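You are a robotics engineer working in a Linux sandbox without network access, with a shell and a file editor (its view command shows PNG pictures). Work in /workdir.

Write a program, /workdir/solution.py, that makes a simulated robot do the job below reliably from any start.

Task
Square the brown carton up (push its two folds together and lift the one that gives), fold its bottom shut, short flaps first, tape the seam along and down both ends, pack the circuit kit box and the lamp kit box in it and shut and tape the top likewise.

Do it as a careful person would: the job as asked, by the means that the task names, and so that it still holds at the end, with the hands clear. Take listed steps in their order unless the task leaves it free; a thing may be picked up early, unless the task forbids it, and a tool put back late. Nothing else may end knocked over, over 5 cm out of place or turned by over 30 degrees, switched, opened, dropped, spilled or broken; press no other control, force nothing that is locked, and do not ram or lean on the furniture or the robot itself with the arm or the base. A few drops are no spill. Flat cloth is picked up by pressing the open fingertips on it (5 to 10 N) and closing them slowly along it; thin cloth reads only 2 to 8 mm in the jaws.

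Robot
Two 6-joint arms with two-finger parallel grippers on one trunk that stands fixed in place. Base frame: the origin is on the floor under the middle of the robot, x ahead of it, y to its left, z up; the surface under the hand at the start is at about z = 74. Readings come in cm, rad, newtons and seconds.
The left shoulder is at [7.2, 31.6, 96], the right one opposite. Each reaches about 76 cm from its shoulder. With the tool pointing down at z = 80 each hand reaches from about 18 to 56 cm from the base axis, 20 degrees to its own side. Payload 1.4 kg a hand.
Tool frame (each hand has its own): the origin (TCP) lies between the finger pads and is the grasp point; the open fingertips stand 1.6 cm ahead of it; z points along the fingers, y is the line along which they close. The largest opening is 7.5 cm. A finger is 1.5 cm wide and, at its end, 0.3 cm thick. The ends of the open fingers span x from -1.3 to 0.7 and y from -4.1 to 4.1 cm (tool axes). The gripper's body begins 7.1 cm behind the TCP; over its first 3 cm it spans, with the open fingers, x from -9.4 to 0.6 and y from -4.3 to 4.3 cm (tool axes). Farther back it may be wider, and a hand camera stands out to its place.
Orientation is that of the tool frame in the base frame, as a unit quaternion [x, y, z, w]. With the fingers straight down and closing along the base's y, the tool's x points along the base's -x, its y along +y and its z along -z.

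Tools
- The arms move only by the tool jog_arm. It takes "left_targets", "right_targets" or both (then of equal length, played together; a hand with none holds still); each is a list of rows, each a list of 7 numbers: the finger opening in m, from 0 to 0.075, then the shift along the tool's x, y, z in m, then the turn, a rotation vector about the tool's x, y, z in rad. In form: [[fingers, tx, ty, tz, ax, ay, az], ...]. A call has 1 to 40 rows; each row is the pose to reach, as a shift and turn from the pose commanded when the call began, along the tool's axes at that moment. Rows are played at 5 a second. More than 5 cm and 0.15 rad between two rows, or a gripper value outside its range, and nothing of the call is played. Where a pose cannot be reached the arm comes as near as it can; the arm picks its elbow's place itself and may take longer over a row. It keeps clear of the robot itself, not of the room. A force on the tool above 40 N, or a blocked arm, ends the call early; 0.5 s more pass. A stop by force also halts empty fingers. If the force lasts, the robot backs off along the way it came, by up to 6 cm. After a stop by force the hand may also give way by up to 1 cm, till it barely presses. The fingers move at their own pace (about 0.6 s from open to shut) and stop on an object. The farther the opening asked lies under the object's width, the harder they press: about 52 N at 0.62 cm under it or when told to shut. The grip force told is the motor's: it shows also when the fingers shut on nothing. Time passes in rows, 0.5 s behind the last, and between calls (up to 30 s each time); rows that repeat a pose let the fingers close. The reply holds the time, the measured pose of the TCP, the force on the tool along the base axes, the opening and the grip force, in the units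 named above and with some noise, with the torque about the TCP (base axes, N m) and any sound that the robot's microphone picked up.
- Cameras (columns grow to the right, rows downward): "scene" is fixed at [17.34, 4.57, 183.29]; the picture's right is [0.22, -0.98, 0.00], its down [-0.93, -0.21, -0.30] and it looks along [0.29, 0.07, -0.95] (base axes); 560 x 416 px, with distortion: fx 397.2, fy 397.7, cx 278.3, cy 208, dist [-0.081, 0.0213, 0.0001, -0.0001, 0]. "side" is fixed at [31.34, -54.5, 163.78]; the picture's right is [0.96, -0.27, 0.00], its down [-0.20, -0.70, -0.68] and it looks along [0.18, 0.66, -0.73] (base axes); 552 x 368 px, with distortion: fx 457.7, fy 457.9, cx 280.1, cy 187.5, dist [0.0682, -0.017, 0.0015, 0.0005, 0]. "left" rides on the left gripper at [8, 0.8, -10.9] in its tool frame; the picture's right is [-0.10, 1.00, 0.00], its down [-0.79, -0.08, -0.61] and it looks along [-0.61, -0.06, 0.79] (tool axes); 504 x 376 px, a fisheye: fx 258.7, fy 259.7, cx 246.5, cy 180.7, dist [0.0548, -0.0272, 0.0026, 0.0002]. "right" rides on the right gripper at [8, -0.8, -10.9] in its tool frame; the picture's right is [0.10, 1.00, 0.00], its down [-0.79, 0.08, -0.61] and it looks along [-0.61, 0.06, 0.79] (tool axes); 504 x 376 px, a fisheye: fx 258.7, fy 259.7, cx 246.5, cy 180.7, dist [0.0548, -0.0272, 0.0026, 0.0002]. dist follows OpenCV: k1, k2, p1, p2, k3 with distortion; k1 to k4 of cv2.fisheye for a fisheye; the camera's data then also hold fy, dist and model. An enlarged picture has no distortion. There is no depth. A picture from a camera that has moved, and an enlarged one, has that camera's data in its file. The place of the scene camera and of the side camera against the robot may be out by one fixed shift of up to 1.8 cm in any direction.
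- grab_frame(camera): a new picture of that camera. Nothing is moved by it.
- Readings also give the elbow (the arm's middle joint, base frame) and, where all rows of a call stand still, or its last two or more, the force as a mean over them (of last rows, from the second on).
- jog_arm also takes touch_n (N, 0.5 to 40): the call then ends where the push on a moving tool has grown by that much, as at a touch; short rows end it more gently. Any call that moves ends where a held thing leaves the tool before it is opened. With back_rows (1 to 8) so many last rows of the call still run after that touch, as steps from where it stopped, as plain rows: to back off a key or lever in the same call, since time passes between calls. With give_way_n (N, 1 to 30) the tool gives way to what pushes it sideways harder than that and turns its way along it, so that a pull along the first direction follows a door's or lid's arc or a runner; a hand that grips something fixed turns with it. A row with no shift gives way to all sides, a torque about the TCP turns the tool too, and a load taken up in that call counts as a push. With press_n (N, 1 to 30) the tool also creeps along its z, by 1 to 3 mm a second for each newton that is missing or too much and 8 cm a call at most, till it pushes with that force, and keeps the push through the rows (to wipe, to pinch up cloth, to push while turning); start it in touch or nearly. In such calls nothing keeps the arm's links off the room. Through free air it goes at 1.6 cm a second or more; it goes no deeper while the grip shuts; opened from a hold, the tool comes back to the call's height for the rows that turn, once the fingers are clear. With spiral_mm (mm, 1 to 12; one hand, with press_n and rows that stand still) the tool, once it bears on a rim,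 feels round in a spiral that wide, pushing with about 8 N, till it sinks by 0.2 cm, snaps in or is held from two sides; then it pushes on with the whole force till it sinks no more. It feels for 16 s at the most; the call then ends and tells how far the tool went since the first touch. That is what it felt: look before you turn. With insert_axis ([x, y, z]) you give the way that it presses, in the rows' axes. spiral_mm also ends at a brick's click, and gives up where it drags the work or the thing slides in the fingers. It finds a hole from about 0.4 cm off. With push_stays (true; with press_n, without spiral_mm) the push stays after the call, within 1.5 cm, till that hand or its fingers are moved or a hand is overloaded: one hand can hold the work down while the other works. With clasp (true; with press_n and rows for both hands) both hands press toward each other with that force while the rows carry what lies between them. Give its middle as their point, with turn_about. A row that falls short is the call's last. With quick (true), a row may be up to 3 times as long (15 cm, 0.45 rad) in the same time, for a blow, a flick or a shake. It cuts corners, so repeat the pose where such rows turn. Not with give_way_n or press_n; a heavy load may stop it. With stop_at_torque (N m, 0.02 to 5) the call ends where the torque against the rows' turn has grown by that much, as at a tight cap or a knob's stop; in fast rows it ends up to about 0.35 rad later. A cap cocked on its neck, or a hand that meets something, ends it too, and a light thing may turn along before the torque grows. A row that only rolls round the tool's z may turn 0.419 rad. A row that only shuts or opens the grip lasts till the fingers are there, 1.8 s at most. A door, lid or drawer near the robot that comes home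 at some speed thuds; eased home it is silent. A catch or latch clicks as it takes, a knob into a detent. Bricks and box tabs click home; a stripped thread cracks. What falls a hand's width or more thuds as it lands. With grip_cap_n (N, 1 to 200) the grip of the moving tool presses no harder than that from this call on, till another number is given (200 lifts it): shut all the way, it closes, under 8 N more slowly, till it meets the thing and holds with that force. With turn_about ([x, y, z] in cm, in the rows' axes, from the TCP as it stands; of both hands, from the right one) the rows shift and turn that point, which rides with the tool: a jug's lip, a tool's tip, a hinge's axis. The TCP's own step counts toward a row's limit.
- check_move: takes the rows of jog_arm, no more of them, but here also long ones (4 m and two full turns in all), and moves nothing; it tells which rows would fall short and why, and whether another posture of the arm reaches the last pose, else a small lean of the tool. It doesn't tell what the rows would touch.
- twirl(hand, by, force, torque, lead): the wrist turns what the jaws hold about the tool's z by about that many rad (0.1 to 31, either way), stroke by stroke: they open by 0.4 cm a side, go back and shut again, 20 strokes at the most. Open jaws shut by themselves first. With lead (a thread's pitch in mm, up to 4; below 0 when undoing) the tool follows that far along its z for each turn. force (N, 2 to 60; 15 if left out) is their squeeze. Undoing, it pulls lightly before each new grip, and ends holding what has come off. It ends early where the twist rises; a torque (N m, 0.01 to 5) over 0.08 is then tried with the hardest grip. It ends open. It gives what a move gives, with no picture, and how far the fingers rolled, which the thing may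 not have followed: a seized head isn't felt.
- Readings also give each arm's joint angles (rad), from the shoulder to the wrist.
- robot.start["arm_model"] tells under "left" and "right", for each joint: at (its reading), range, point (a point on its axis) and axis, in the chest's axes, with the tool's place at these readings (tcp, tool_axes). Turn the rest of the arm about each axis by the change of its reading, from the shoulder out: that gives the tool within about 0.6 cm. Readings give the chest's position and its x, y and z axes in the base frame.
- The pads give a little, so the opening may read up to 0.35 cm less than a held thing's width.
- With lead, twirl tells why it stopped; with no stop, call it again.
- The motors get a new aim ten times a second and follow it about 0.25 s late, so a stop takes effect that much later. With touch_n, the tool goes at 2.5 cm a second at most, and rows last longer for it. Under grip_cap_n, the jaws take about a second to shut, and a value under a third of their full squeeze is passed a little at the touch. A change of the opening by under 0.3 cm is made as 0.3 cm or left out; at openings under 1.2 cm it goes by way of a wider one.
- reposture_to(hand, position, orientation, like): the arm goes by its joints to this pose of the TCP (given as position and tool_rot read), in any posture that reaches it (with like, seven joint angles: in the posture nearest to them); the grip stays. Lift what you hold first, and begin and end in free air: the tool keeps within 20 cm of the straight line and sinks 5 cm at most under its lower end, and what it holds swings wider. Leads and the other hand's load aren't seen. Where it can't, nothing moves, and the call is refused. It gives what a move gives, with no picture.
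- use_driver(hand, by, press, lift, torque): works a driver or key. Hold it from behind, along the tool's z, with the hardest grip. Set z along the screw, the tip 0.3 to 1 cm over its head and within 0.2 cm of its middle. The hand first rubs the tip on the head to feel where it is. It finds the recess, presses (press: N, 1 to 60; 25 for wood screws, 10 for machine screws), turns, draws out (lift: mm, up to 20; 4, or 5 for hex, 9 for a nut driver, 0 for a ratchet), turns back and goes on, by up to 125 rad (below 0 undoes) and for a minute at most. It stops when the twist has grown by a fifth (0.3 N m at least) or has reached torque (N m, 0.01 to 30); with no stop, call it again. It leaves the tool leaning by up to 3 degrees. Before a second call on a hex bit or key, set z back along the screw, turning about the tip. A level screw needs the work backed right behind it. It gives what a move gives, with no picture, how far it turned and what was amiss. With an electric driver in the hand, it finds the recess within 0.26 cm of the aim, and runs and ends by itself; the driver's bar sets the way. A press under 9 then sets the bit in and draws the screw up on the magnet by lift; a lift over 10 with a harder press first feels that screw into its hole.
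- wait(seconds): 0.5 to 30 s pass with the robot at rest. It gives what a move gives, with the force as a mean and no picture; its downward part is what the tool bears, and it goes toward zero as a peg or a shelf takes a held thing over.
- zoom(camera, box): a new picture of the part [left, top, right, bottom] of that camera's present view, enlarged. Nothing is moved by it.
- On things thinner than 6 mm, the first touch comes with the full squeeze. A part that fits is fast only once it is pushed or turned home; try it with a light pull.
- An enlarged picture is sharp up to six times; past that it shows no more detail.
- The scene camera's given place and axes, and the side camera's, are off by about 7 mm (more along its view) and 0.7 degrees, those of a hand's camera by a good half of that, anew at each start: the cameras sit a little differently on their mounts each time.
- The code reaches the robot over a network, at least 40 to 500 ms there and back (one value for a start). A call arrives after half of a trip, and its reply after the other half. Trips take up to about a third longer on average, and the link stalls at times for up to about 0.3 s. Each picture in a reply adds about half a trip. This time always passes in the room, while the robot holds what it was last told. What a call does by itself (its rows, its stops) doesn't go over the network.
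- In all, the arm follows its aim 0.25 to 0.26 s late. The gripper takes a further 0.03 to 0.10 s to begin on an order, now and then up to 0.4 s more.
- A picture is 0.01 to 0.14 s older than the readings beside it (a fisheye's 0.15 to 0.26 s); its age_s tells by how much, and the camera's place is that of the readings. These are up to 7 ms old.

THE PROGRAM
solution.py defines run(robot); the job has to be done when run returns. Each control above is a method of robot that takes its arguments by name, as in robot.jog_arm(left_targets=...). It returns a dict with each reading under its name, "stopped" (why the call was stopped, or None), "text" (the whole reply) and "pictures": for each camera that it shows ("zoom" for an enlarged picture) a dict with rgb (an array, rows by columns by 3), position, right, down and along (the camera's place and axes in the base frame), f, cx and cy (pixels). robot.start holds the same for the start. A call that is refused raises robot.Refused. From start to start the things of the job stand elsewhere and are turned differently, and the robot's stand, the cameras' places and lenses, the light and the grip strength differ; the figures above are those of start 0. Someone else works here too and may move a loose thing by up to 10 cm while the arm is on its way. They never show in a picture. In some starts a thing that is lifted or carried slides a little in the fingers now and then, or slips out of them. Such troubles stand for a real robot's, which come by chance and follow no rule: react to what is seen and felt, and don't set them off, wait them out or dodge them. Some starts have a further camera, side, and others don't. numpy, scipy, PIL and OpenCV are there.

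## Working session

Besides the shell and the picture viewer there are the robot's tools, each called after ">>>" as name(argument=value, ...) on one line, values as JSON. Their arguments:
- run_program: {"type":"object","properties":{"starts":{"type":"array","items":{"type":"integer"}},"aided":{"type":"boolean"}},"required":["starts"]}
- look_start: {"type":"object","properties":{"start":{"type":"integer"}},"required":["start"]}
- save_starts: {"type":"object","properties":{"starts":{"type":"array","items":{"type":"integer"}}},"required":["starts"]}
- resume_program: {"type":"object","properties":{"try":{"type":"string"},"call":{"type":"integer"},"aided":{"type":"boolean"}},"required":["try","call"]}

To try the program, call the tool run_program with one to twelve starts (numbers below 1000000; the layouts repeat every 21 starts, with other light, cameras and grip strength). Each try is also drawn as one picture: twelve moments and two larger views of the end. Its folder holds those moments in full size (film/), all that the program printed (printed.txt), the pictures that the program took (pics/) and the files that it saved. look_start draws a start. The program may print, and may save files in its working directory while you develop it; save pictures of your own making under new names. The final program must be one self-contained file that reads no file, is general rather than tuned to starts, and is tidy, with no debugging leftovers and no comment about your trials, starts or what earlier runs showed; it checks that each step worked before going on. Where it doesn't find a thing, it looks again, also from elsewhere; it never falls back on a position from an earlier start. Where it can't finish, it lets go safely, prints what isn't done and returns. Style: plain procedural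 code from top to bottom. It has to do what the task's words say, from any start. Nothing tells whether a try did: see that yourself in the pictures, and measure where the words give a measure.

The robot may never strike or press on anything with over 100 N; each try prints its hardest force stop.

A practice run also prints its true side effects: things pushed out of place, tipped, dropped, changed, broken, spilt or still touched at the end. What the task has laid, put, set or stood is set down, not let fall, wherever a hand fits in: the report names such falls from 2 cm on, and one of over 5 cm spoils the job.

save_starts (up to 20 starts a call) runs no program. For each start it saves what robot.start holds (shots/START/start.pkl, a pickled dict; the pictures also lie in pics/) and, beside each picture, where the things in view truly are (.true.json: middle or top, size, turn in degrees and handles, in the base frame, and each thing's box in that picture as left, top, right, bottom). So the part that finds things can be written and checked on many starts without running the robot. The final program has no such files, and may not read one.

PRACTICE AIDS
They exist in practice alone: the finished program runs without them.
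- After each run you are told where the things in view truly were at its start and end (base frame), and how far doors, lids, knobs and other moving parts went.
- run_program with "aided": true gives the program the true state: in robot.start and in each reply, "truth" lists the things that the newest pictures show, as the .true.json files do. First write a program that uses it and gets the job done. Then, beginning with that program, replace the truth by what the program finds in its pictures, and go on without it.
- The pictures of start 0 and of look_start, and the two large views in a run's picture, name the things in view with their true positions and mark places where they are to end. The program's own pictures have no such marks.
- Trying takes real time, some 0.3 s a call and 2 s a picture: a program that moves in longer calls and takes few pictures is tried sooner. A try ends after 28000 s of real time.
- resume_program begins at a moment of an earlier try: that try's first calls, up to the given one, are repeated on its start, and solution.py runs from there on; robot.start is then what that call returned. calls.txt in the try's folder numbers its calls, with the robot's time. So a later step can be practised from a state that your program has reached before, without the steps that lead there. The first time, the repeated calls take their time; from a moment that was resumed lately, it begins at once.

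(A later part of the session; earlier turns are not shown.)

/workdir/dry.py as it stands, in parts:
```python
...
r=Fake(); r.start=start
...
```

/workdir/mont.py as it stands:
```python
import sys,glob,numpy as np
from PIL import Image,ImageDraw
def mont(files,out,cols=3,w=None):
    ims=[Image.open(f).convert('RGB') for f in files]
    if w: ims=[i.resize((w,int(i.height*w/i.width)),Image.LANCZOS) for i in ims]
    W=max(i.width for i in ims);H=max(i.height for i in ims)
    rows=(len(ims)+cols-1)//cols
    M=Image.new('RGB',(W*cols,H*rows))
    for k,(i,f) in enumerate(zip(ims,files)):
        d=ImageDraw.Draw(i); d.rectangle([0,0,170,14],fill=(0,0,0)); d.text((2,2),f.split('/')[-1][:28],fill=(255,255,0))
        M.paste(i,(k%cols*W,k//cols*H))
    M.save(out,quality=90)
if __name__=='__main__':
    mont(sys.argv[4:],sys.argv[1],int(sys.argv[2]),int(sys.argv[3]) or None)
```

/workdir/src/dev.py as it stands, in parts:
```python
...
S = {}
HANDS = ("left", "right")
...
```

>>> run_program(starts=[2], aided=true)

```text
start 2: the program crashed; ended at 5 s after 2 calls; force stops 0; side effects: none; picture: runs/035_start2/film.png
truly, at the start (base frame, cm): brown carton middle [48.0, 4.7, 74.2], turned -104.0 degrees; circuit kit box middle [49.1, 32.3, 77.2], turned 18.0 degrees; brown carton inside top [43.6, 5.8, 81.8], turned -104.0 degrees; lamp kit box middle [45.8, 46.6, 77.2], turned -130.0 degrees; red tape gun middle [54.0, -29.7, 76.9], turned 16.0 degrees; brown carton right bottom flap middle [35.2, -11.1, 74.4], turned to -0.0 degrees (shut 90.0, open 0.0); brown carton right wall middle [43.4, -13.2, 74.4], turned to 2.0 degrees (shut 90.0, open 0.0); brown carton back bottom flap middle [35.7, -7.6, 75.1], turned to 0.0 degrees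 (shut 90.0, open 0.0); brown carton back wall middle [44.3, -9.8, 75.1], turned to 178.0 degrees (shut 90.0, open 0.0); brown carton back top flap middle [52.9, -12.0, 75.1], turned to 0.0 degrees (shut 90.0, open 0.0); scrap tray middle [56.5, -63.0, 75.5], turned -90.0 degrees
truly, at the end (base frame, cm): brown carton middle [48.0, 4.7, 74.2], turned -104.0 degrees; circuit kit box middle [49.1, 32.3, 77.2], turned 18.0 degrees; brown carton inside top [43.6, 5.8, 81.8], turned -104.0 degrees; lamp kit box middle [45.8, 46.6, 77.2], turned -130.0 degrees; brown carton left wall middle [48.8, 8.2, 74.8], turned to 2.0 degrees (shut 90.0, open 0.0); brown carton left bottom flap middle [40.6, 10.2, 74.8], turned to 0.0 degrees (shut 90.0, open 0.0); brown carton left top flap middle [57.1, 6.1, 74.8], turned to 0.0 degrees (shut 90.0, open 0.0); carton leaflet middle [76.5, 13.9, 87.3], turned -89.0 degrees; red tape gun middle [54.0, -29.7, 76.9], turned 16.0 degrees; brown carton front bottom flap middle [39.3, 6.9, 74.2], turned to 0.0 degrees (shut 90.0, open 0.0); brown carton front top flap middle [56.6, 2.6, 74.2], turned to 0.0 degrees (shut 90.0, open 0.0); brown carton right bottom flap middle [35.2, -11.1, 74.4], turned to -0.0 degrees (shut 90.0, open 0.0); brown carton right wall middle [43.4, -13.2, 74.4], turned to 2.0 degrees (shut 90.0, open 0.0); brown carton back bottom flap middle [35.7, -7.6, 75.1], turned to 0.0 degrees (shut 90.0, open 0.0); brown carton back wall middle [44.3, -9.8, 75.1], turned to 178.0 degrees (shut 90.0, open 0.0); brown carton back top flap middle [52.9, -12.0, 75.1], turned to 0.0 degrees (shut 90.0, open 0.0)
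truly, parts that move: brown carton right bottom flap turns from 90 (shut) to 0 (open) degrees: -0 at the start, -0 to -0 on the way, -0 at the end; brown carton right wall turns from 90 (shut) to 0 (open) degrees: 2 at the start, 2 to 2 on the way, 2 at the end; brown carton back bottom flap turns from 90 (shut) to 0 (open) degrees: 0 at the start, 0 to 0 on the way, 0 at the end; brown carton back wall turns from 90 (shut) to 0 (open) degrees: 178 at the start, 178 to 178 on the way, 178 at the end; brown carton back top flap turns from 90 (shut) to 0 (open) degrees: 0 at the start, 0 to 0 on the way, 0 at the end; brown carton left wall turns from 90 (shut) to 0 (open) degrees: 2 at the start, 2 to 2 on the way, 2 at the end; brown carton left bottom flap turns from 90 (shut) to 0 (open) degrees: 0 at the start, 0 to 0 on the way, 0 at the end; brown carton left top flap turns from 90 (shut) to 0 (open) degrees: 0 at the start, 0 to 0 on the way, 0 at the end
Traceback (most recent call last):
  File "solution.py", line 359, in run
    try: _run(robot)
         ~~~~^^^^^^^
  File "solution.py", line 348, in run
    before=qread(h)
  File "solution.py", line 205, in qread
    q = np.array((r or S["last"])[h + "_joint angles"])[[0, 1, 3, 4, 5, 6]]
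                 ~~~~~~~~~~~~~~~~^^^^^^^^^^^^^^^^^^^^^
KeyError: 'left_joint angles'
```

```bash
cd /workdir && d=$(ls -d runs/* | tail -1); cat $d/log.txt $d/printed.txt; ls -la $d/calib.pkl; python3 mont.py v/a.jpg 6 270 $(ls $d/pics/*left.png | tail -12) $(ls $d/pics/*right.png | tail -12)
```

```text
Traceback (most recent call last):
  File "solution.py", line 359, in run
    try: _run(robot)
         ~~~~^^^^^^^
  File "solution.py", line 348, in run
    before=qread(h)
  File "solution.py", line 205, in qread
    q = np.array((r or S["last"])[h + "_joint angles"])[[0, 1, 3, 4, 5, 6]]
                 ~~~~~~~~~~~~~~~~^^^^^^^^^^^^^^^^^^^^^
KeyError: 'left_joint angles'ls: cannot access 'runs/035_start2/calib.pkl': No such file or directory
```

View /workdir/v/a.jpg

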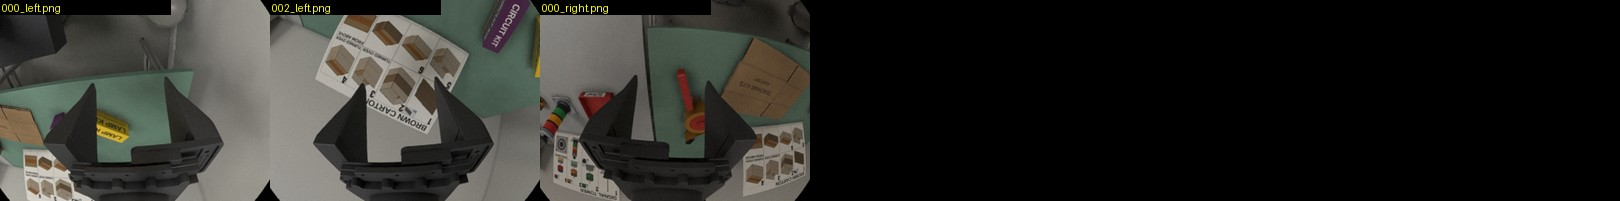

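```bash
cd /workdir && ls && cat src/kin.py src/dev.py
```

```text
dry.py
e1.py
e10.py
e11.py
e12.py
e13.py
e14.py
e15.py
e16.py
e17.py
e18.py
e19.py
e2.py
e20.py
e21.py
e22.py
e23.py
e24.py
e25.py
e3.py
e4.py
e5.py
e6.py
e7.py
e8.py
e9.py
fkcheck.py
last.sh
lay.py
mk.sh
mont.py
pics
rect.py
runs
s1.py
sheet.py
shots
solution.py
src
start0
t1.py
top.py
v
import numpy as np
from scipy.spatial.transform import Rotation
np.set_printoptions(precision=2, suppress=True, linewidth=150)
UP = np.array([0.0, 0.0, 1.0])
BASE = {"left": np.array([6.0, 30.0, 96.0]), "right": np.array([6.0, -30.0, 96.0])}
WRIST = np.array([-4.4, 0.0, -16.63])
TOOL0 = np.array([[0.0, 0, 1], [0, 1, 0], [-1, 0, 0]])
LOW = np.array([-2.58, -1.536, 0.035, -1.536, -1.536, -2.059])
HIGH = np.array([2.58, 2.059, 3.054, 1.536, 1.536, 2.059])
def unit(v):
    v = np.asarray(v, float)
    return v / np.linalg.norm(v)
def rot(axis, deg):
    return Rotation.from_rotvec(unit(axis) * np.radians(deg)).as_matrix()
def frame(p, R=np.eye(3)):
    T = np.eye(4); T[:3, :3] = R; T[:3, 3] = p
    return T
def at(T, p):
    return np.asarray(p, float) @ T[:3, :3].T + T[:3, 3]
def inv(T):
    return np.linalg.inv(T)
def aim(z, x=None, y=None):
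    z = unit(z)
    if x is None:
        x = np.cross(y, z)
    x = unit(np.asarray(x, float) - np.dot(x, z) * z)
    return np.column_stack([x, np.cross(z, x), z])
def heading(az, down):
    a, d = np.radians(az), np.radians(down)
    return np.array([np.cos(a) * np.cos(d), np.sin(a) * np.cos(d), -np.sin(d)])
def tool(az, down, roll=0.0):
    """Fingers along compass heading az, pitched down; roll 0: jaws level, straight finger edge underneath."""
    return rot(UP, az) @ rot([0, 1, 0], down) @ rot([1, 0, 0], roll) @ TOOL0
def joints(hand, T):
    R = T[:3, :3]
    w = at(T, WRIST) - BASE[hand]
    a1 = np.arctan2(w[1], w[0])
    c, s = np.cos(a1), np.sin(a1)
    M = np.array([[c, s, 0], [-s, c, 0], [0, 0, 1]]) @ R @ TOOL0.T
    a5 = np.arcsin(np.clip(M[1, 0], -1, 1))
    pitch = np.arctan2(-M[2, 0], M[0, 0])
    a6 = np.arctan2(-M[1, 2], M[1, 1])
    r = np.hypot(w[0], w[1]) - 2.0 - 7.4 * np.cos(pitch)
    h = w[2] + 7.4 * np.sin(pitch)
    d = np.hypot(r, h)
    l1, l2 = 26.4, 25.22
    bend = np.arccos(np.clip((d * d - l1 * l1 - l2 * l2) / (2 * l1 * l2), -1, 1))
    a2 = np.arctan2(r, h) - np.arctan2(l2 * np.sin(bend), l1 + l2 * np.cos(bend))
    a3 = bend + np.arctan2(6.0, 24.5)
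    a4 = (pitch - (a2 + a3 - np.pi / 2) + np.pi) % (2 * np.pi) - np.pi
    return np.array([a1, a2, a3, a4, a5, a6]), l1 + l2 - d
def margin(hand, T):
    """Room to the nearest joint limit in degrees; a centimetre of spare reach counts as 5."""
    q, spare = joints(hand, T)
    return min(np.degrees(min((q - LOW).min(), (HIGH - q).min())), 5 * spare)
def blend(A, B, s):
    v = Rotation.from_matrix(A[:3, :3].T @ B[:3, :3]).as_rotvec()
    return frame(A[:3, 3] + s * (B[:3, 3] - A[:3, 3]), A[:3, :3] @ Rotation.from_rotvec(s * v).as_matrix())
def apart(A, B):
    return np.linalg.norm(A[:3, 3] - B[:3, 3]), Rotation.from_matrix(A[:3, :3].T @ B[:3, :3]).magnitude()
import time, pickle
from PIL import Image
S = {}
HANDS = ("left", "right")
def note(r):
    if "left_position" in r or "right_position" in r:
        for h in HANDS:
            if h + "_position" in r:
                S["pose"][h] = frame(r[h + "_position"], Rotation.from_quat(r[h + "_tool_rot"]).as_matrix())
                S["force"][h] = np.array(r[h + "_force"]); S["gap"][h] = r[h + "_finger_gap"]
    if "truth" in r:
        S.setdefault("truth", {}).update({t["name"]: t for t in r["truth"]}); S["seen"] = {t["name"] for t in r["truth"]}
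    S["last"] = r
    return r
def begin(robot):
    S.update(robot=robot, pose={}, force={}, gap={}, n=0)
    note(robot.start)
    S["cmd"] = {h: S["pose"][h].copy() for h in HANDS}
    S["grip"] = {h: 7.5 if S["gap"][h] > 7.2 else S["gap"][h] for h in HANDS}
    S["mem"] = {}
    if RESUME:
        import base64
        S.update(pickle.loads(base64.b64decode(RESUME)))
        CAM.update(S.get("cams", {}))
def record():
    with open("states.pkl", "ab") as f:
        pickle.dump({**{k: S[k] for k in ("n", "cmd", "grip", "mem", "truth") if k in S}, "cams": {c: {**p, "rgb": np.zeros(p["rgb"].shape[:2] + (0,))} for c, p in CAM.items()}}, f)
def call(name, **kw):
    record()
    S["n"] += 1
    return note(getattr(S["robot"], name)(**kw))
def move(left=None, right=None, grip={}, step=3.0, turn=0.12, hold=0, **opt):
    """ways: poses or (pose, gap) pairs"""
    ways = {h: (w if isinstance(w, list) else [w]) for h, w in (("left", left), ("right", right)) if w is not None}
    for h in grip:
        ways.setdefault(h, [S["cmd"][h]])
    S["grip"].update(grip)
    n = max(len(w) for w in ways.values())
    for h, w in ways.items():
        g = S["grip"][h]; out = [(S["cmd"][h], g)]
        for p in w + [w[-1]] * (n - len(w)):
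            if isinstance(p, tuple): p, g = p
            out.append((p, g))
        ways[h] = out
    path = {h: [] for h in ways}; gaps = {h: [] for h in ways}
    for i in range(n):
        k = 1
        for h, w in ways.items():
            d, a = apart(w[i][0], w[i + 1][0])
            k = max(k, int(np.ceil(d / step)), int(np.ceil(a / turn)))
        for h, w in ways.items():
            path[h] += [blend(w[i][0], w[i + 1][0], (j + 1) / k) for j in range(k)]
            gaps[h] += list(np.linspace(w[i][1], w[i + 1][1], k + 1)[1:])
    for h in path:
        path[h] += [path[h][-1]] * hold; gaps[h] += [gaps[h][-1]] * hold
        m = min(margin(h, T) for T in path[h])
        c = min(clear(h, T, g) for T, g in zip(path[h], gaps[h]))
        if m < 8 or c < -1.2: print(f"!! [{S['n']}] {h} margin {m:.1f} clear {c:.1f}", np.degrees(joints(h, min(path[h], key=lambda T: margin(h, T)))[0]).round())
    total = len(next(iter(path.values())))
    pl, pr = (path.get(h, [S["cmd"][h]] * total) for h in HANDS)
    gl, gr = (gaps.get(h, [S["grip"][h]] * total) for h in HANDS)
    g = min(handgap(*a) for a in zip(pl, pr, gl, gr))
    if g < 3.8: print(f"!! [{S['n']}] hands {g:.1f}")
    i = 0
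    while i < total:
        kw = dict(opt); first = dict(S["cmd"])
        for h in path:
            rows = []
            for T, g in zip(path[h][i:i + 40], gaps[h][i:i + 40]):
                D = inv(S["cmd"][h]) @ T
                rows.append([g / 100] + list(D[:3, 3] / 100) + list(Rotation.from_matrix(D[:3, :3]).as_rotvec()))
            kw[h + "_targets"] = [[float(x) for x in row] for row in rows]
        r = call("jog_arm", **kw)
        for h in path:
            S["cmd"][h] = path[h][i:i + 40][-1]; S["grip"][h] = gaps[h][i:i + 40][-1]
        if r["stopped"]:
            if "as was asked" not in r["stopped"]: print("STOP", r["stopped"][:150])
            import re
            m = re.search(r"row (\d+)", r["stopped"]); k = int(m.group(1)) if m else 1
            for h in path:
                pts = [first[h]] + path[h][i:i + 40]
                fine = [blend(a, b, s) for a, b in zip(pts, pts[1:]) for s in np.linspace(0, 1, 11)] + [blend(pts[0], pts[1], s) for s in np.linspace(-6, 0, 31)]
                S["cmd"][h] = min(fine, key=lambda T: np.dot(apart(T, S["pose"][h]), [1, 10]))
                if "measured one" in r["stopped"] and (len(path) == 1 or h + " hand" in r["stopped"]): S["cmd"][h] = S["pose"][h].copy()
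                S["grip"][h] = gaps[h][min(i + k - 1, total - 1)]
            if "held thing left" in r["stopped"] and S.get("loose", True):
                i += k
                continue
            break
        i += 40
    return r
def f1(v, n=1): return ",".join(f"{x:.{n}f}" for x in v)
def show(tag="", hands=HANDS):
    out = f"[{S['n']}] {tag} "
    for h in hands:
        if h not in HANDS: h = {"l": "left", "r": "right"}[h]
        e = S["pose"][h][:3, 3] - S["cmd"][h][:3, 3]
        out += f"{h[0].upper()} {f1(S['pose'][h][:3,3])} e{f1(e)} F{f1(S['force'][h],0)} g{S['gap'][h]:.1f} "
    print(out)
def parts():
    T = S.get("truth", {})
    g = lambda n: f"{T['brown carton ' + n]['now']:.0f}" if 'brown carton ' + n in S.get("seen", T) else "-"
    c = T.get("brown carton")
    print("    ", f"c {f1(c['centre'])} y{c['yaw']:.0f} t{c['tilt']}" if c else "", "wall", g("right wall"), g("left wall"),
          *(e + "(lrfb) " + " ".join(g(f"{s} {e} flap") for s in ("left", "right", "front", "back")) for e in ("bottom", "top")))
def shift(h, d):
    return frame(d) @ S["cmd"][h]
def proj(p, P):
    d = np.asarray(P, float) - p["position"]
    return np.array([p["cx"] + p["f"] * (d @ p["right"]) / (d @ p["along"]), p["cy"] + p["f"] * (d @ p["down"]) / (d @ p["along"])])
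CAM = {}
def snap(cam, P=None, rad=22):
    if P is None: return call("grab_frame", camera=cam)["pictures"][cam]
    if cam not in CAM or cam in HANDS: CAM[cam] = S["robot"].start["pictures"][cam] if cam in S["robot"].start.get("pictures",{}) and cam not in HANDS else snap(cam)
    p = CAM[cam]; c = proj(p, P); w = p["f"] * rad / np.linalg.norm(np.asarray(P) - p["position"])
    H, W = p["rgb"].shape[:2]
    box = [int(max(0, c[0] - w)), int(max(0, c[1] - w * .75)), int(min(W, c[0] + w)), int(min(H, c[1] + w * .75))]
    return call("zoom", camera=cam, box=box)["pictures"]["zoom"]

TIP = np.array([-0.3, 0, 1.6])
def tip(P, R, off=TIP):
    return frame(np.asarray(P, float) - R @ off, R)
import builtins
LOG = open("log.txt", "a")
def print(*a):
    builtins.print(*a, file=LOG, flush=True)
def save(name="state"):
    pickle.dump({k: S[k] for k in S if k not in ("robot", "last")}, open(name + ".pkl", "wb"))
def cam_pose(hand, eye, target, roll=0.0):
    s = 1 if hand == "left" else -1
    along = unit([-0.61, -0.06 * s, 0.79]); right = unit([-0.1 * s, 1, 0]); right = unit(right - (right @ along) * along)
    C = frame([8, 0.8 * s, -10.9], np.column_stack([right, np.cross(along, right), along]))
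    z = unit(np.asarray(target, float) - eye); x = unit(np.cross(UP, z))
    W = frame(eye, np.column_stack([x, np.cross(z, x), z]) @ rot([0, 0, 1], roll))
    return W @ inv(C)
def touch(h, d, n=13, step=0.2, back=0.1):
    r = move(**{h: shift(h, d)}, step=step, touch_n=n)
    hit = bool(r["stopped"])
    if hit and back: move(**{h: shift(h, -back * unit(d))}, hold=1)
    return hit
def wall():
    T = S["truth"]
    return [T[n]["now"] for n in ("brown carton right wall", "brown carton left wall") if n in T], T.get("brown carton", {}).get("tilt")
def qread(h, r=None):
    q = np.array((r or S["last"])[h + "_joint angles"])[[0, 1, 3, 4, 5, 6]]
    s = 1 if h == "right" else -1
    return np.array([s * q[0], q[1], q[2], q[3], -s * (q[4] - np.pi / 2), s * q[5]])
def chain(h, q):
    R1 = rot(UP, np.degrees(q[0])); ay = R1[:, 1]
    p1 = BASE[h]; p2 = p1 + 2 * R1[:, 0]
    R2 = R1 @ rot([0, 1, 0], np.degrees(q[1])); p3 = p2 + R2 @ [0, 0, 26.4]
    R3 = R2 @ rot([0, 1, 0], np.degrees(q[2]) - 90); p4 = p3 + R3 @ [24.5, 0, 6]
    R4 = R3 @ rot([0, 1, 0], np.degrees(q[3])); p5 = p4 + R4 @ [7.4, 0, 0]
    R5 = R4 @ rot(UP, np.degrees(q[4])); R = R5 @ rot([1, 0, 0], np.degrees(q[5])) @ TOOL0
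    return [p1, p2, p3, p4, p5, p5], [UP, ay, ay, ay, R4[:, 2], R5[:, 0]], frame(p5 - R @ WRIST, R)
def jshow(tag, h):
    r = S["last"]; q = qread(h); P, A, T = chain(h, q)
    F = np.array(r[h + "_force"]); M = np.array(r[h + "_ft_torque"])
    tau = [a @ (M + np.cross(T[:3, 3] - p, F) / 100) for p, a in zip(P, A)]
    print(f"[{S['n']}] {tag} {h[0]} z{T[2,3]:.2f} e{f1(S['pose'][h][:3,3]-S['cmd'][h][:3,3])} dq {f1(np.degrees(q - joints(h, S['cmd'][h])[0]))} tau {f1(tau)} F{f1(F,0)}")
def balls(h, T, gap):
    out = []
    for s in (-1, 1):
        for x, z, r in ((-0.3, 1.0, .6), (-0.6, -0.5, .8), (-0.3, -2.5, .9), (-2.2, -2.5, .9), (-0.5, -5, 1.1), (-3, -5, 1.1), (-5, -5.5, 1.1), (-8.3, -7.3, 1.1), (-4.4, -7.3, 1.1), (-0.5, -7.3, 1.1)):
            out.append([x, s * (gap / 2 + r - .4), z, r])
    out += [[x, y, -8.8, 1.5] for x in (-8, -4.4, -0.8) for y in (-2.9, 0, 2.9)]
    out += [[-4.4, 0, z, 3.2] for z in (-12, -16, -19.5)]
    yc = 0.8 if h == "left" else -0.8
    out += [[2, yc, -11.3, .7], [5, yc, -11.3, .7], [8.6, yc, -11.4, 1.7]]
    out = np.array(out); out[:, :3] = at(T, out[:, :3])
    P, A, _ = chain(h, joints(h, T)[0])
    arm = [[*(P[4] + 6 * A[4]), 3.5], [*P[3], 4.0]] + [[*(P[3] + s * (P[2] - P[3])), 3.8] for s in (.25, .5, .75, 1)]
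    return np.vstack([out, arm])
def gap_to(B, box, half):
    q = np.abs(at(inv(box), B[:, :3])) - half
    return np.linalg.norm(np.maximum(q, 0), axis=1) + np.minimum(q.max(1), 0) - B[:, 3]
def resync(h, T=None):
    T = S["cmd"][h] if T is None else T
    call("reposture_to", hand=h, position=[float(x) for x in T[:3, 3]], orientation=[float(x) for x in Rotation.from_matrix(T[:3, :3]).as_quat()])
    S["cmd"][h] = T.copy()
def land(h, depth=4, back=0.0):
    for _ in range(4):
        hit = touch(h, [0, 0, -depth], n=12, back=0)
        move(**{h: shift(h, [0, 0, -.15])}, hold=3)
        if S["force"][h][2] > 7: break
    z = S["pose"][h][2, 3]
    return z
def settle(want, n=3, tol=0.08):
    for _ in range(n):
        err = {h: np.asarray(p) - S["pose"][h][:3, 3] for h, p in want.items()}
        if max(np.abs(e).max() for e in err.values()) < tol: break
        move(**{h: shift(h, e) for h, e in err.items()}, step=.5, hold=2)
def carton():
    c=S['truth']['brown carton']; return frame(c['centre'],rot(UP,c['yaw']))
def ang(n): return S['truth']['brown carton '+n]['now']
def handgap(L,R,gl=0,gr=0):
    A,B=balls('left',L,gl),balls('right',R,gr)
    return (np.linalg.norm(A[:,None,:3]-B[None,:,:3],axis=2)-A[:,None,3]-B[None,:,3]).min()
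def check(h,Ts):
    rows=[]
    for T in Ts:
        D=inv(S['cmd'][h])@T; rows.append([float(x) for x in [S['grip'][h]/100]+list(D[:3,3]/100)+list(Rotation.from_matrix(D[:3,:3]).as_rotvec())])
    return S['robot'].check_move(**{h+'_targets':rows})
```

```bash
cd /workdir && cat src/steps.py && cat e25.py && cat e24.py && cat mk.sh last.sh s1.py
```

```text
BEAM=(frame([3,0,85]),np.array([13.5,44,4.5]))
def thing(n):
    t=S['truth'][n]; return frame(t['centre'],rot(UP,t['yaw'])),np.array(t['size'])/2
def clear(h,T,gap,obst=()):
    B=balls(h,T,gap)
    return min([(B[:,2]-B[:,3]-74).min()]+[gap_to(B,*o).min() for o in [BEAM,*obst]])
def report(tag,h,Ts,gap=0,obst=()):
    print(tag,h[0],'margin',round(min(margin(h,T) for T in Ts)),'clear',round(min(clear(h,T,gap,obst) for T in Ts),1))
def clasp_pose(h,c,u,psi,out,tau=35):
    n=-u if h=='right' else u
    f=np.cross(UP,u)*np.cos(np.radians(psi))-UP*np.sin(np.radians(psi)); t=np.radians(tau)
    return tip(c-n*out,aim(n*np.cos(t)+f*np.sin(t),x=f*np.cos(t)-n*np.sin(t)),np.array([-1.0,0,1.6]))
def both(c,u,psi,out,tau=35): return {h:clasp_pose(h,c,u,psi,out,tau) for h in HANDS}
def ways(L): return {h:[p[h] for p in L] for h in HANDS}
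def gun_at(W,s,h,lean,side=0):
    l=np.radians(lean)
    return W@frame([s,side,h],aim([0,1,0],x=[-np.sin(l),0,-np.cos(l)]))
def gun_grasp(p,flip=0,along=-19.5): return frame([along,3.6,0],tool(0,p,180*flip))
def cframe():
    a,b=S['truth']['brown carton'],S['truth']['brown carton back wall']
    return (np.array(a['centre'])+b['centre'])/2,a['yaw']
def work(z,yaw0):
    c,y=cframe(); y+=180*round((yaw0-y)/180)
    return frame([c[0],c[1],z],rot(UP,y))
def flap_tip(W,side,a,r,s,R,off=.4):
    a=np.radians(a)
    return tip(at(W,[s,side*(7.6-r*np.sin(a)+off*np.cos(a)),-.2+r*np.cos(a)+off*np.sin(a)]),R,np.array([.5,0,1.6]))
def swing(h,A,B,n=8):
    a,b=joints(h,A)[0],joints(h,B)[0]
    return [chain(h,a+s*(b-a))[2] for s in np.linspace(0,1,n+1)[1:-1]]+[B]
def fold_long(W,W2):
    def A(W,s,h,b,g,x0): return (W@tip([s,7.45-x0,h],rot([1,0,0],b)@tool(180,60),np.array([.6,g/2+.15,1.6])),g)
    def B(s,y,h,p=55): return W@tip([s,y,h],tool(8,p),np.array([.6,0,1.6]))
    move(left=[B(-9,-2,6),B(-6,-2,4)],right=[A(W,13,5,30,7.5,1.3),A(W,7,4,30,7.5,1.3)],grip={'right':7.5},hold=1)
    move(left=B(-6,-2,-1.6),right=A(W,6,-.8,30,7.5,1.3),step=1,hold=2); show('down'); parts()
    move(right=[A(W,6,h,b,g,x) for h,b,g,x in ((-.8,38,5.5,.8),(-.8,46,3.5,.5),(-.5,48,2.0,.4),(-.2,48,1.3,.4),(0,48,0,.3))],turn=.04,hold=3); show('b'); parts()
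    G=inv(W)@S['cmd']['right']
    move(left=[B(-9,-2,4),B(-16,-2,8),frame([42,22,W[2,3]+8],tool(-60,35))])
    move(right=[blend(W,W2,s)@G for s in np.linspace(0,1,6)],hold=2); show('yawed','r'); snap('scene',W2[:3,3],26); parts()
    W=W2
    def K(s,y,h): return tip(at(W,[s,y,h]),tool(-75,10,-90))
    move(left=[K(5,-14,0),K(5,-9,-2.5)]); move(left=K(5,-7.2,-2.5),step=1,hold=1)
    def O(a,r,b,g,dz=0,s=6):
        a=np.radians(a)
        return (W@tip([s,7.6-r*np.sin(a)+.2*np.cos(a),.2+r*np.cos(a)+.2*np.sin(a)+dz],rot([1,0,0],b)@tool(180,60),np.array([.6,-g/2,1.6])),g)
    move(right=[O(50,.5,48,1.2),O(52,1.5,48,2.2),O(56,4.3,48,2.4)],step=.7,hold=1); show('up'); parts()
    move(right=[O(66,4.3,30,3.8),O(76,4.3,10,5)],step=1,turn=.06,hold=1); show('unrolled'); parts()
    move(right=[O(90,4.5,0,5),O(90,4.5,-8,5,-.8)],step=.5,turn=.06,hold=2); show('A down','r'); parts()
    R0=S['cmd']['right']
    def K(s,y,h): return tip(at(W,[s,y,h]),tool(58,22,60))
    move(right=[frame(W[:3,:3]@[0,2,4])@R0,frame(W[:3,:3]@[0,5,8])@R0,(K(5,13,4),0),K(3.5,10,-3.5),K(3.5,7.3,-3.5)],left=[frame(W[:3,:3]@[0,-4,2])@S['cmd']['left'],frame([38,14,W[2,3]+8],tool(-40,35,-30))],hold=1); show('block'); parts()
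    move(left=[H(W,-10.5,11,15,7.5),H(W,-10.5,5,15,7.5)],hold=1)
    move(left=[H(W,-6,5,15,7.5),H(W,-4,4.3,15,7.5),H(W,-3,3.4,12,7.5)],step=1,hold=2); show('B45'); parts()
    move(left=[H(W,-3.5,2,0,7.5),H(W,-3.7,-1,0,7.5)],step=.7,hold=2); show('both'); parts()
    move(left=[H(W,-2.7,-2,0,5.4)],step=.5,hold=2); show('down'); parts()
    move(left=[H(W,-2.4,-3,0,4.8)],step=.5,hold=2); show('down'); parts()
    move(right=[K(5,12,-2),K(4,18,6)],hold=1); show('alone'); parts(); snap('scene',W[:3,3],22); snap('side',W[:3,3],22)
def H(W,y,h,b,g,s=3.5): return (W@tip([s,y,h],rot([1,0,0],b)@tool(170,50),np.array([.6,g/2,1.6])),g)
Q=gun_grasp(55)
def take_gun():
    g=S['truth']['red tape gun']; G=frame(g['centre'],rot(UP,g['yaw']))@frame([14.15,-5.2,0]); S['mem']['gun']=G
    P=G@Q
    move(right=[(frame(UP*12)@P,5),frame(UP*4)@P]); move(right=P,step=1,hold=2)
    move(grip={'right':0},hold=4); show('grip','r')
    move(right=frame(UP*10)@P,step=1.5)
def gun_true(W):
    g=S['truth']['red tape gun']; c,h=(at(inv(W),p) for p in (g['centre'],g['handles'][0]))
    d=h-c; l=np.degrees(np.arctan2(d[0],d[2]))-9.8; G=gun_at(np.eye(4),0,0,l)
    r=c-at(G,[-14.15,5.2,0]); r[1]=c[1]-d[1]*14.15/9.3
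    m=inv(W)@S['pose']['right']@inv(Q)
    return f'roller true {f1(r)} l{l:.0f} read {f1(m[:3,3])} l{np.degrees(np.arctan2(-m[0,0],-m[2,0])):.0f}'
def run(robot):
    begin(robot); rng=np.random.default_rng(1); data=[]
    obst=[thing(n) for n in ('circuit kit box','lamp kit box','red tape gun')]+[(frame([88,10,88]),np.array([20,40,16]))]
    home=dict(S['cmd'])
    for h in HANDS:
        s=1 if h=='left' else -1; n=0
        other='right' if h=='left' else 'left'
        while n<22:
            T=frame([rng.uniform(30,55),s*rng.uniform(-12,35),rng.uniform(86,108)],tool(rng.uniform(-70,70),rng.uniform(15,95),rng.uniform(-80,80)))
            eye=at(T,[8,0,-10.9]); look=T[:3,:3]@[-.61,0,.79]
            if unit(np.array([66,12,79])-eye)@look<np.cos(np.radians(28)) or margin(h,T)<10: continue
            way=swing(h,S['cmd'][h],T)
            if min(clear(h,P,7.5,obst) for P in way[1:])<4 or min((handgap(P,home[other],7.5,7.5) if h=='left' else handgap(home[other],P,7.5,7.5)) for P in way)<6: continue
            before=qread(h)
            r=move(**{h:way},step=4.5,turn=.14,hold=3); n+=1
            p=call('grab_frame',camera=h)['pictures'][h]
            data.append(dict(hand=h,q=qread(h,r),before=before,cmd=T,pose=S['pose'][h],pic=p,force=r[h+'_force']))
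        move(**{h:swing(h,S['cmd'][h],home[h])},step=4.5,turn=.14,hold=1)
    data.append(dict(hand='scene',pic=snap('scene')))
    pickle.dump((data,S['truth'],robot.start['arm_model']),open('calib.pkl','wb'))
def run(robot):
    begin(robot); snap('scene'); S['truth']['brown carton'].update(centre=[33.4,-.6,86.6],yaw=-93); S['truth']['brown carton back wall'].update(centre=[48.7,-1.9,86.6])
    W2=frame([44,-9,91.8],rot(UP,189))
    fold_long(work(91.8,270),W2)
    take_gun()
    W=work(92.3,189); W=W if abs(W[1,3]+9)<4 else frame(UP*.5)@W2; print(W[:3,3],cframe()); S['mem']['W']=W
    move(right=swing('right',S['cmd']['right'],gun_at(W,-15,4,40,8)@Q)+[gun_at(W,-15,0,34)@Q,gun_at(W,-14.5,-2,25)@Q],hold=2); show('ready','r'); snap('scene',at(W,[-10,0,6]),22); print(gun_true(W)); snap('side',at(W,[-12,0,0]),12)
#!/bin/bash
python3 - "$@" <<'P'
import sys,pickle,base64,os
a=sys.argv[1:]; res=None
if len(a)>1:
    with open(a[1]+'/states.pkl','rb') as f:
        while True:
            try: st=pickle.load(f)
            except EOFError: break
            if st['n']==int(a[2]): res=base64.b64encode(pickle.dumps(st)).decode()
    assert res
src=''.join(open(f).read() for f in ['src/kin.py','src/dev.py']+[f for f in ['src/steps.py'] if os.path.exists(f)]+[a[0]])
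src+=f'\nRESUME={res!r}\n_run=run\ndef run(robot):\n    try: _run(robot)\n    finally: record()\n'
compile(src,'solution.py','exec'); open('solution.py','w').write(src)
P
st=${2##*start}; timeout 300 python3 dry.py ${st:-${ST:-2}} 2>&1 | tail -${DN:-25}
#!/bin/bash
d=$(ls -d runs/* | tail -1); echo $d; cat $d/log.txt $d/printed.txt 2>/dev/null; tail -1 $d/calls.txt
python3 mont.py v/a.jpg ${1:-3} ${2:-480} $(ls $d/pics/*zoom.png | tail -${3:-6})
exec(open('src/kin.py').read()); import os; os.chdir('/tmp'); exec(open('/workdir/src/dev.py').read()); exec(open('/workdir/src/steps.py').read())
import builtins; print=builtins.print
def states(d):
    out={}
    with open('/workdir/'+d+'/states.pkl','rb') as f:
        while True:
            try: st=pickle.load(f); out[st['n']]=st
            except EOFError: return out
```

```bash
cd /workdir && python3 - <<'P'
s=open('src/dev.py').read()
s=s.replace('''    if "truth" in r:''','''    for h in HANDS:
        if h + "_joint angles" in r: S.setdefault("q", {})[h] = r[h + "_joint angles"]
    if "truth" in r:''',1)
s=s.replace('''np.array((r or S["last"])[h + "_joint angles"])''','''np.array(r[h + "_joint angles"] if r else S["q"][h])''')
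open('src/dev.py','w').write(s)
P
./mk.sh e25.py; cat dry.py
```

```text
dry ok, calls to 91
import runpy,numpy as np,pickle,json,glob,os,sys,builtins
os.makedirs('/tmp/dry',exist_ok=True); os.chdir('/tmp/dry'); open('log.txt','w').close(); open('states.pkl','w').close()
g={}; exec(open('/workdir/solution.py').read(),g)
st=sys.argv[1]
start=pickle.load(open(f'/workdir/shots/{st}/start.pkl','rb'))
start['truth']=[t for f in glob.glob(f'/workdir/shots/{st}/pics/*.true.json') for t in json.load(open(f))['things']]
class Fake:
    class Refused(Exception): pass
    def __getattr__(s,n):
        def f(**k):
            S=g['S']
            for h in S['cmd']: S['pose'][h]=S['cmd'][h].copy()
            return {**{k:v for k,v in start.items() if 'joint' in k or 'force' in k},'stopped':None,'text':'','pictures':{**start['pictures'],'zoom':start['pictures']['scene']}}
        return f
r=Fake(); r.start=start
g['print']=lambda *a: builtins.print(*a) if str(a[0]).startswith('!!') or 'margin' in map(str,a) else None
g['run'](r); builtins.print('dry ok, calls to',g['S']['n'])
```

>>> run_program(starts=[2], aided=true)

```text
start 2: the program ran to its end; ended at 167 s after 91 calls; force stops 0; side effects: none; picture: runs/036_start2/film.png
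truly, at the start (base frame, cm): brown carton middle [48.0, 4.7, 74.2], turned -104.0 degrees; circuit kit box middle [49.1, 32.3, 77.2], turned 18.0 degrees; brown carton inside top [43.6, 5.8, 81.8], turned -104.0 degrees; lamp kit box middle [45.8, 46.6, 77.2], turned -130.0 degrees; red tape gun middle [54.0, -29.7, 76.9], turned 16.0 degrees; brown carton right bottom flap middle [35.2, -11.1, 74.4], turned to -0.0 degrees (shut 90.0, open 0.0); brown carton right wall middle [43.4, -13.2, 74.4], turned to 2.0 degrees (shut 90.0, open 0.0); brown carton back bottom flap middle [35.7, -7.6, 75.1], turned to 0.0 degrees (shut 90.0, open 0.0); brown carton back wall middle [44.3, -9.8, 75.1], turned to 178.0 degrees (shut 90.0, open 0.0); brown carton back top flap middle [52.9, -12.0, 75.1], turned to 0.0 degrees (shut 90.0, open 0.0); scrap tray middle [56.5, -63.0, 75.5], turned -90.0 degrees
truly, at the end (base frame, cm): brown carton middle [48.0, 4.7, 74.2], turned -104.0 degrees; circuit kit box middle [49.1, 32.3, 77.2], turned 18.0 degrees; brown carton inside top [43.6, 5.8, 81.8], turned -104.0 degrees; lamp kit box middle [45.8, 46.6, 77.2], turned -130.0 degrees; red tape gun middle [54.0, -29.7, 76.9], turned 16.0 degrees; brown carton right bottom flap middle [35.2, -11.1, 74.4], turned to -0.0 degrees (shut 90.0, open 0.0); brown carton right wall middle [43.4, -13.2, 74.4], turned to 2.0 degrees (shut 90.0, open 0.0); brown carton back bottom flap middle [35.7, -7.6, 75.1], turned to 0.0 degrees (shut 90.0, open 0.0); brown carton back wall middle [44.3, -9.8, 75.1], turned to 178.0 degrees (shut 90.0, open 0.0); brown carton back top flap middle [52.9, -12.0, 75.1], turned to 0.0 degrees (shut 90.0, open 0.0); scrap tray middle [56.5, -63.0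, 75.5], turned -90.0 degrees
truly, parts that move: brown carton right bottom flap turns from 90 (shut) to 0 (open) degrees: -0 at the start, -0 to -0 on the way, -0 at the end; brown carton right wall turns from 90 (shut) to 0 (open) degrees: 2 at the start, 2 to 2 on the way, 2 at the end; brown carton back bottom flap turns from 90 (shut) to 0 (open) degrees: 0 at the start, 0 to 0 on the way, 0 at the end; brown carton back wall turns from 90 (shut) to 0 (open) degrees: 178 at the start, 178 to 178 on the way, 178 at the end; brown carton back top flap turns from 90 (shut) to 0 (open) degrees: 0 at the start, 0 to 0 on the way, 0 at the end; brown carton left wall turns from 90 (shut) to 0 (open) degrees: 2 at the start, 2 to 2 on the way, 2 at the end; brown carton left bottom flap turns from 90 (shut) to 0 (open) degrees: 0 at the start, 0 to 0 on the way, 0 at the end; brown carton left top flap turns from 90 (shut) to 0 (open) degrees: 0 at the start, 0 to 0 on the way, 0 at the end
```

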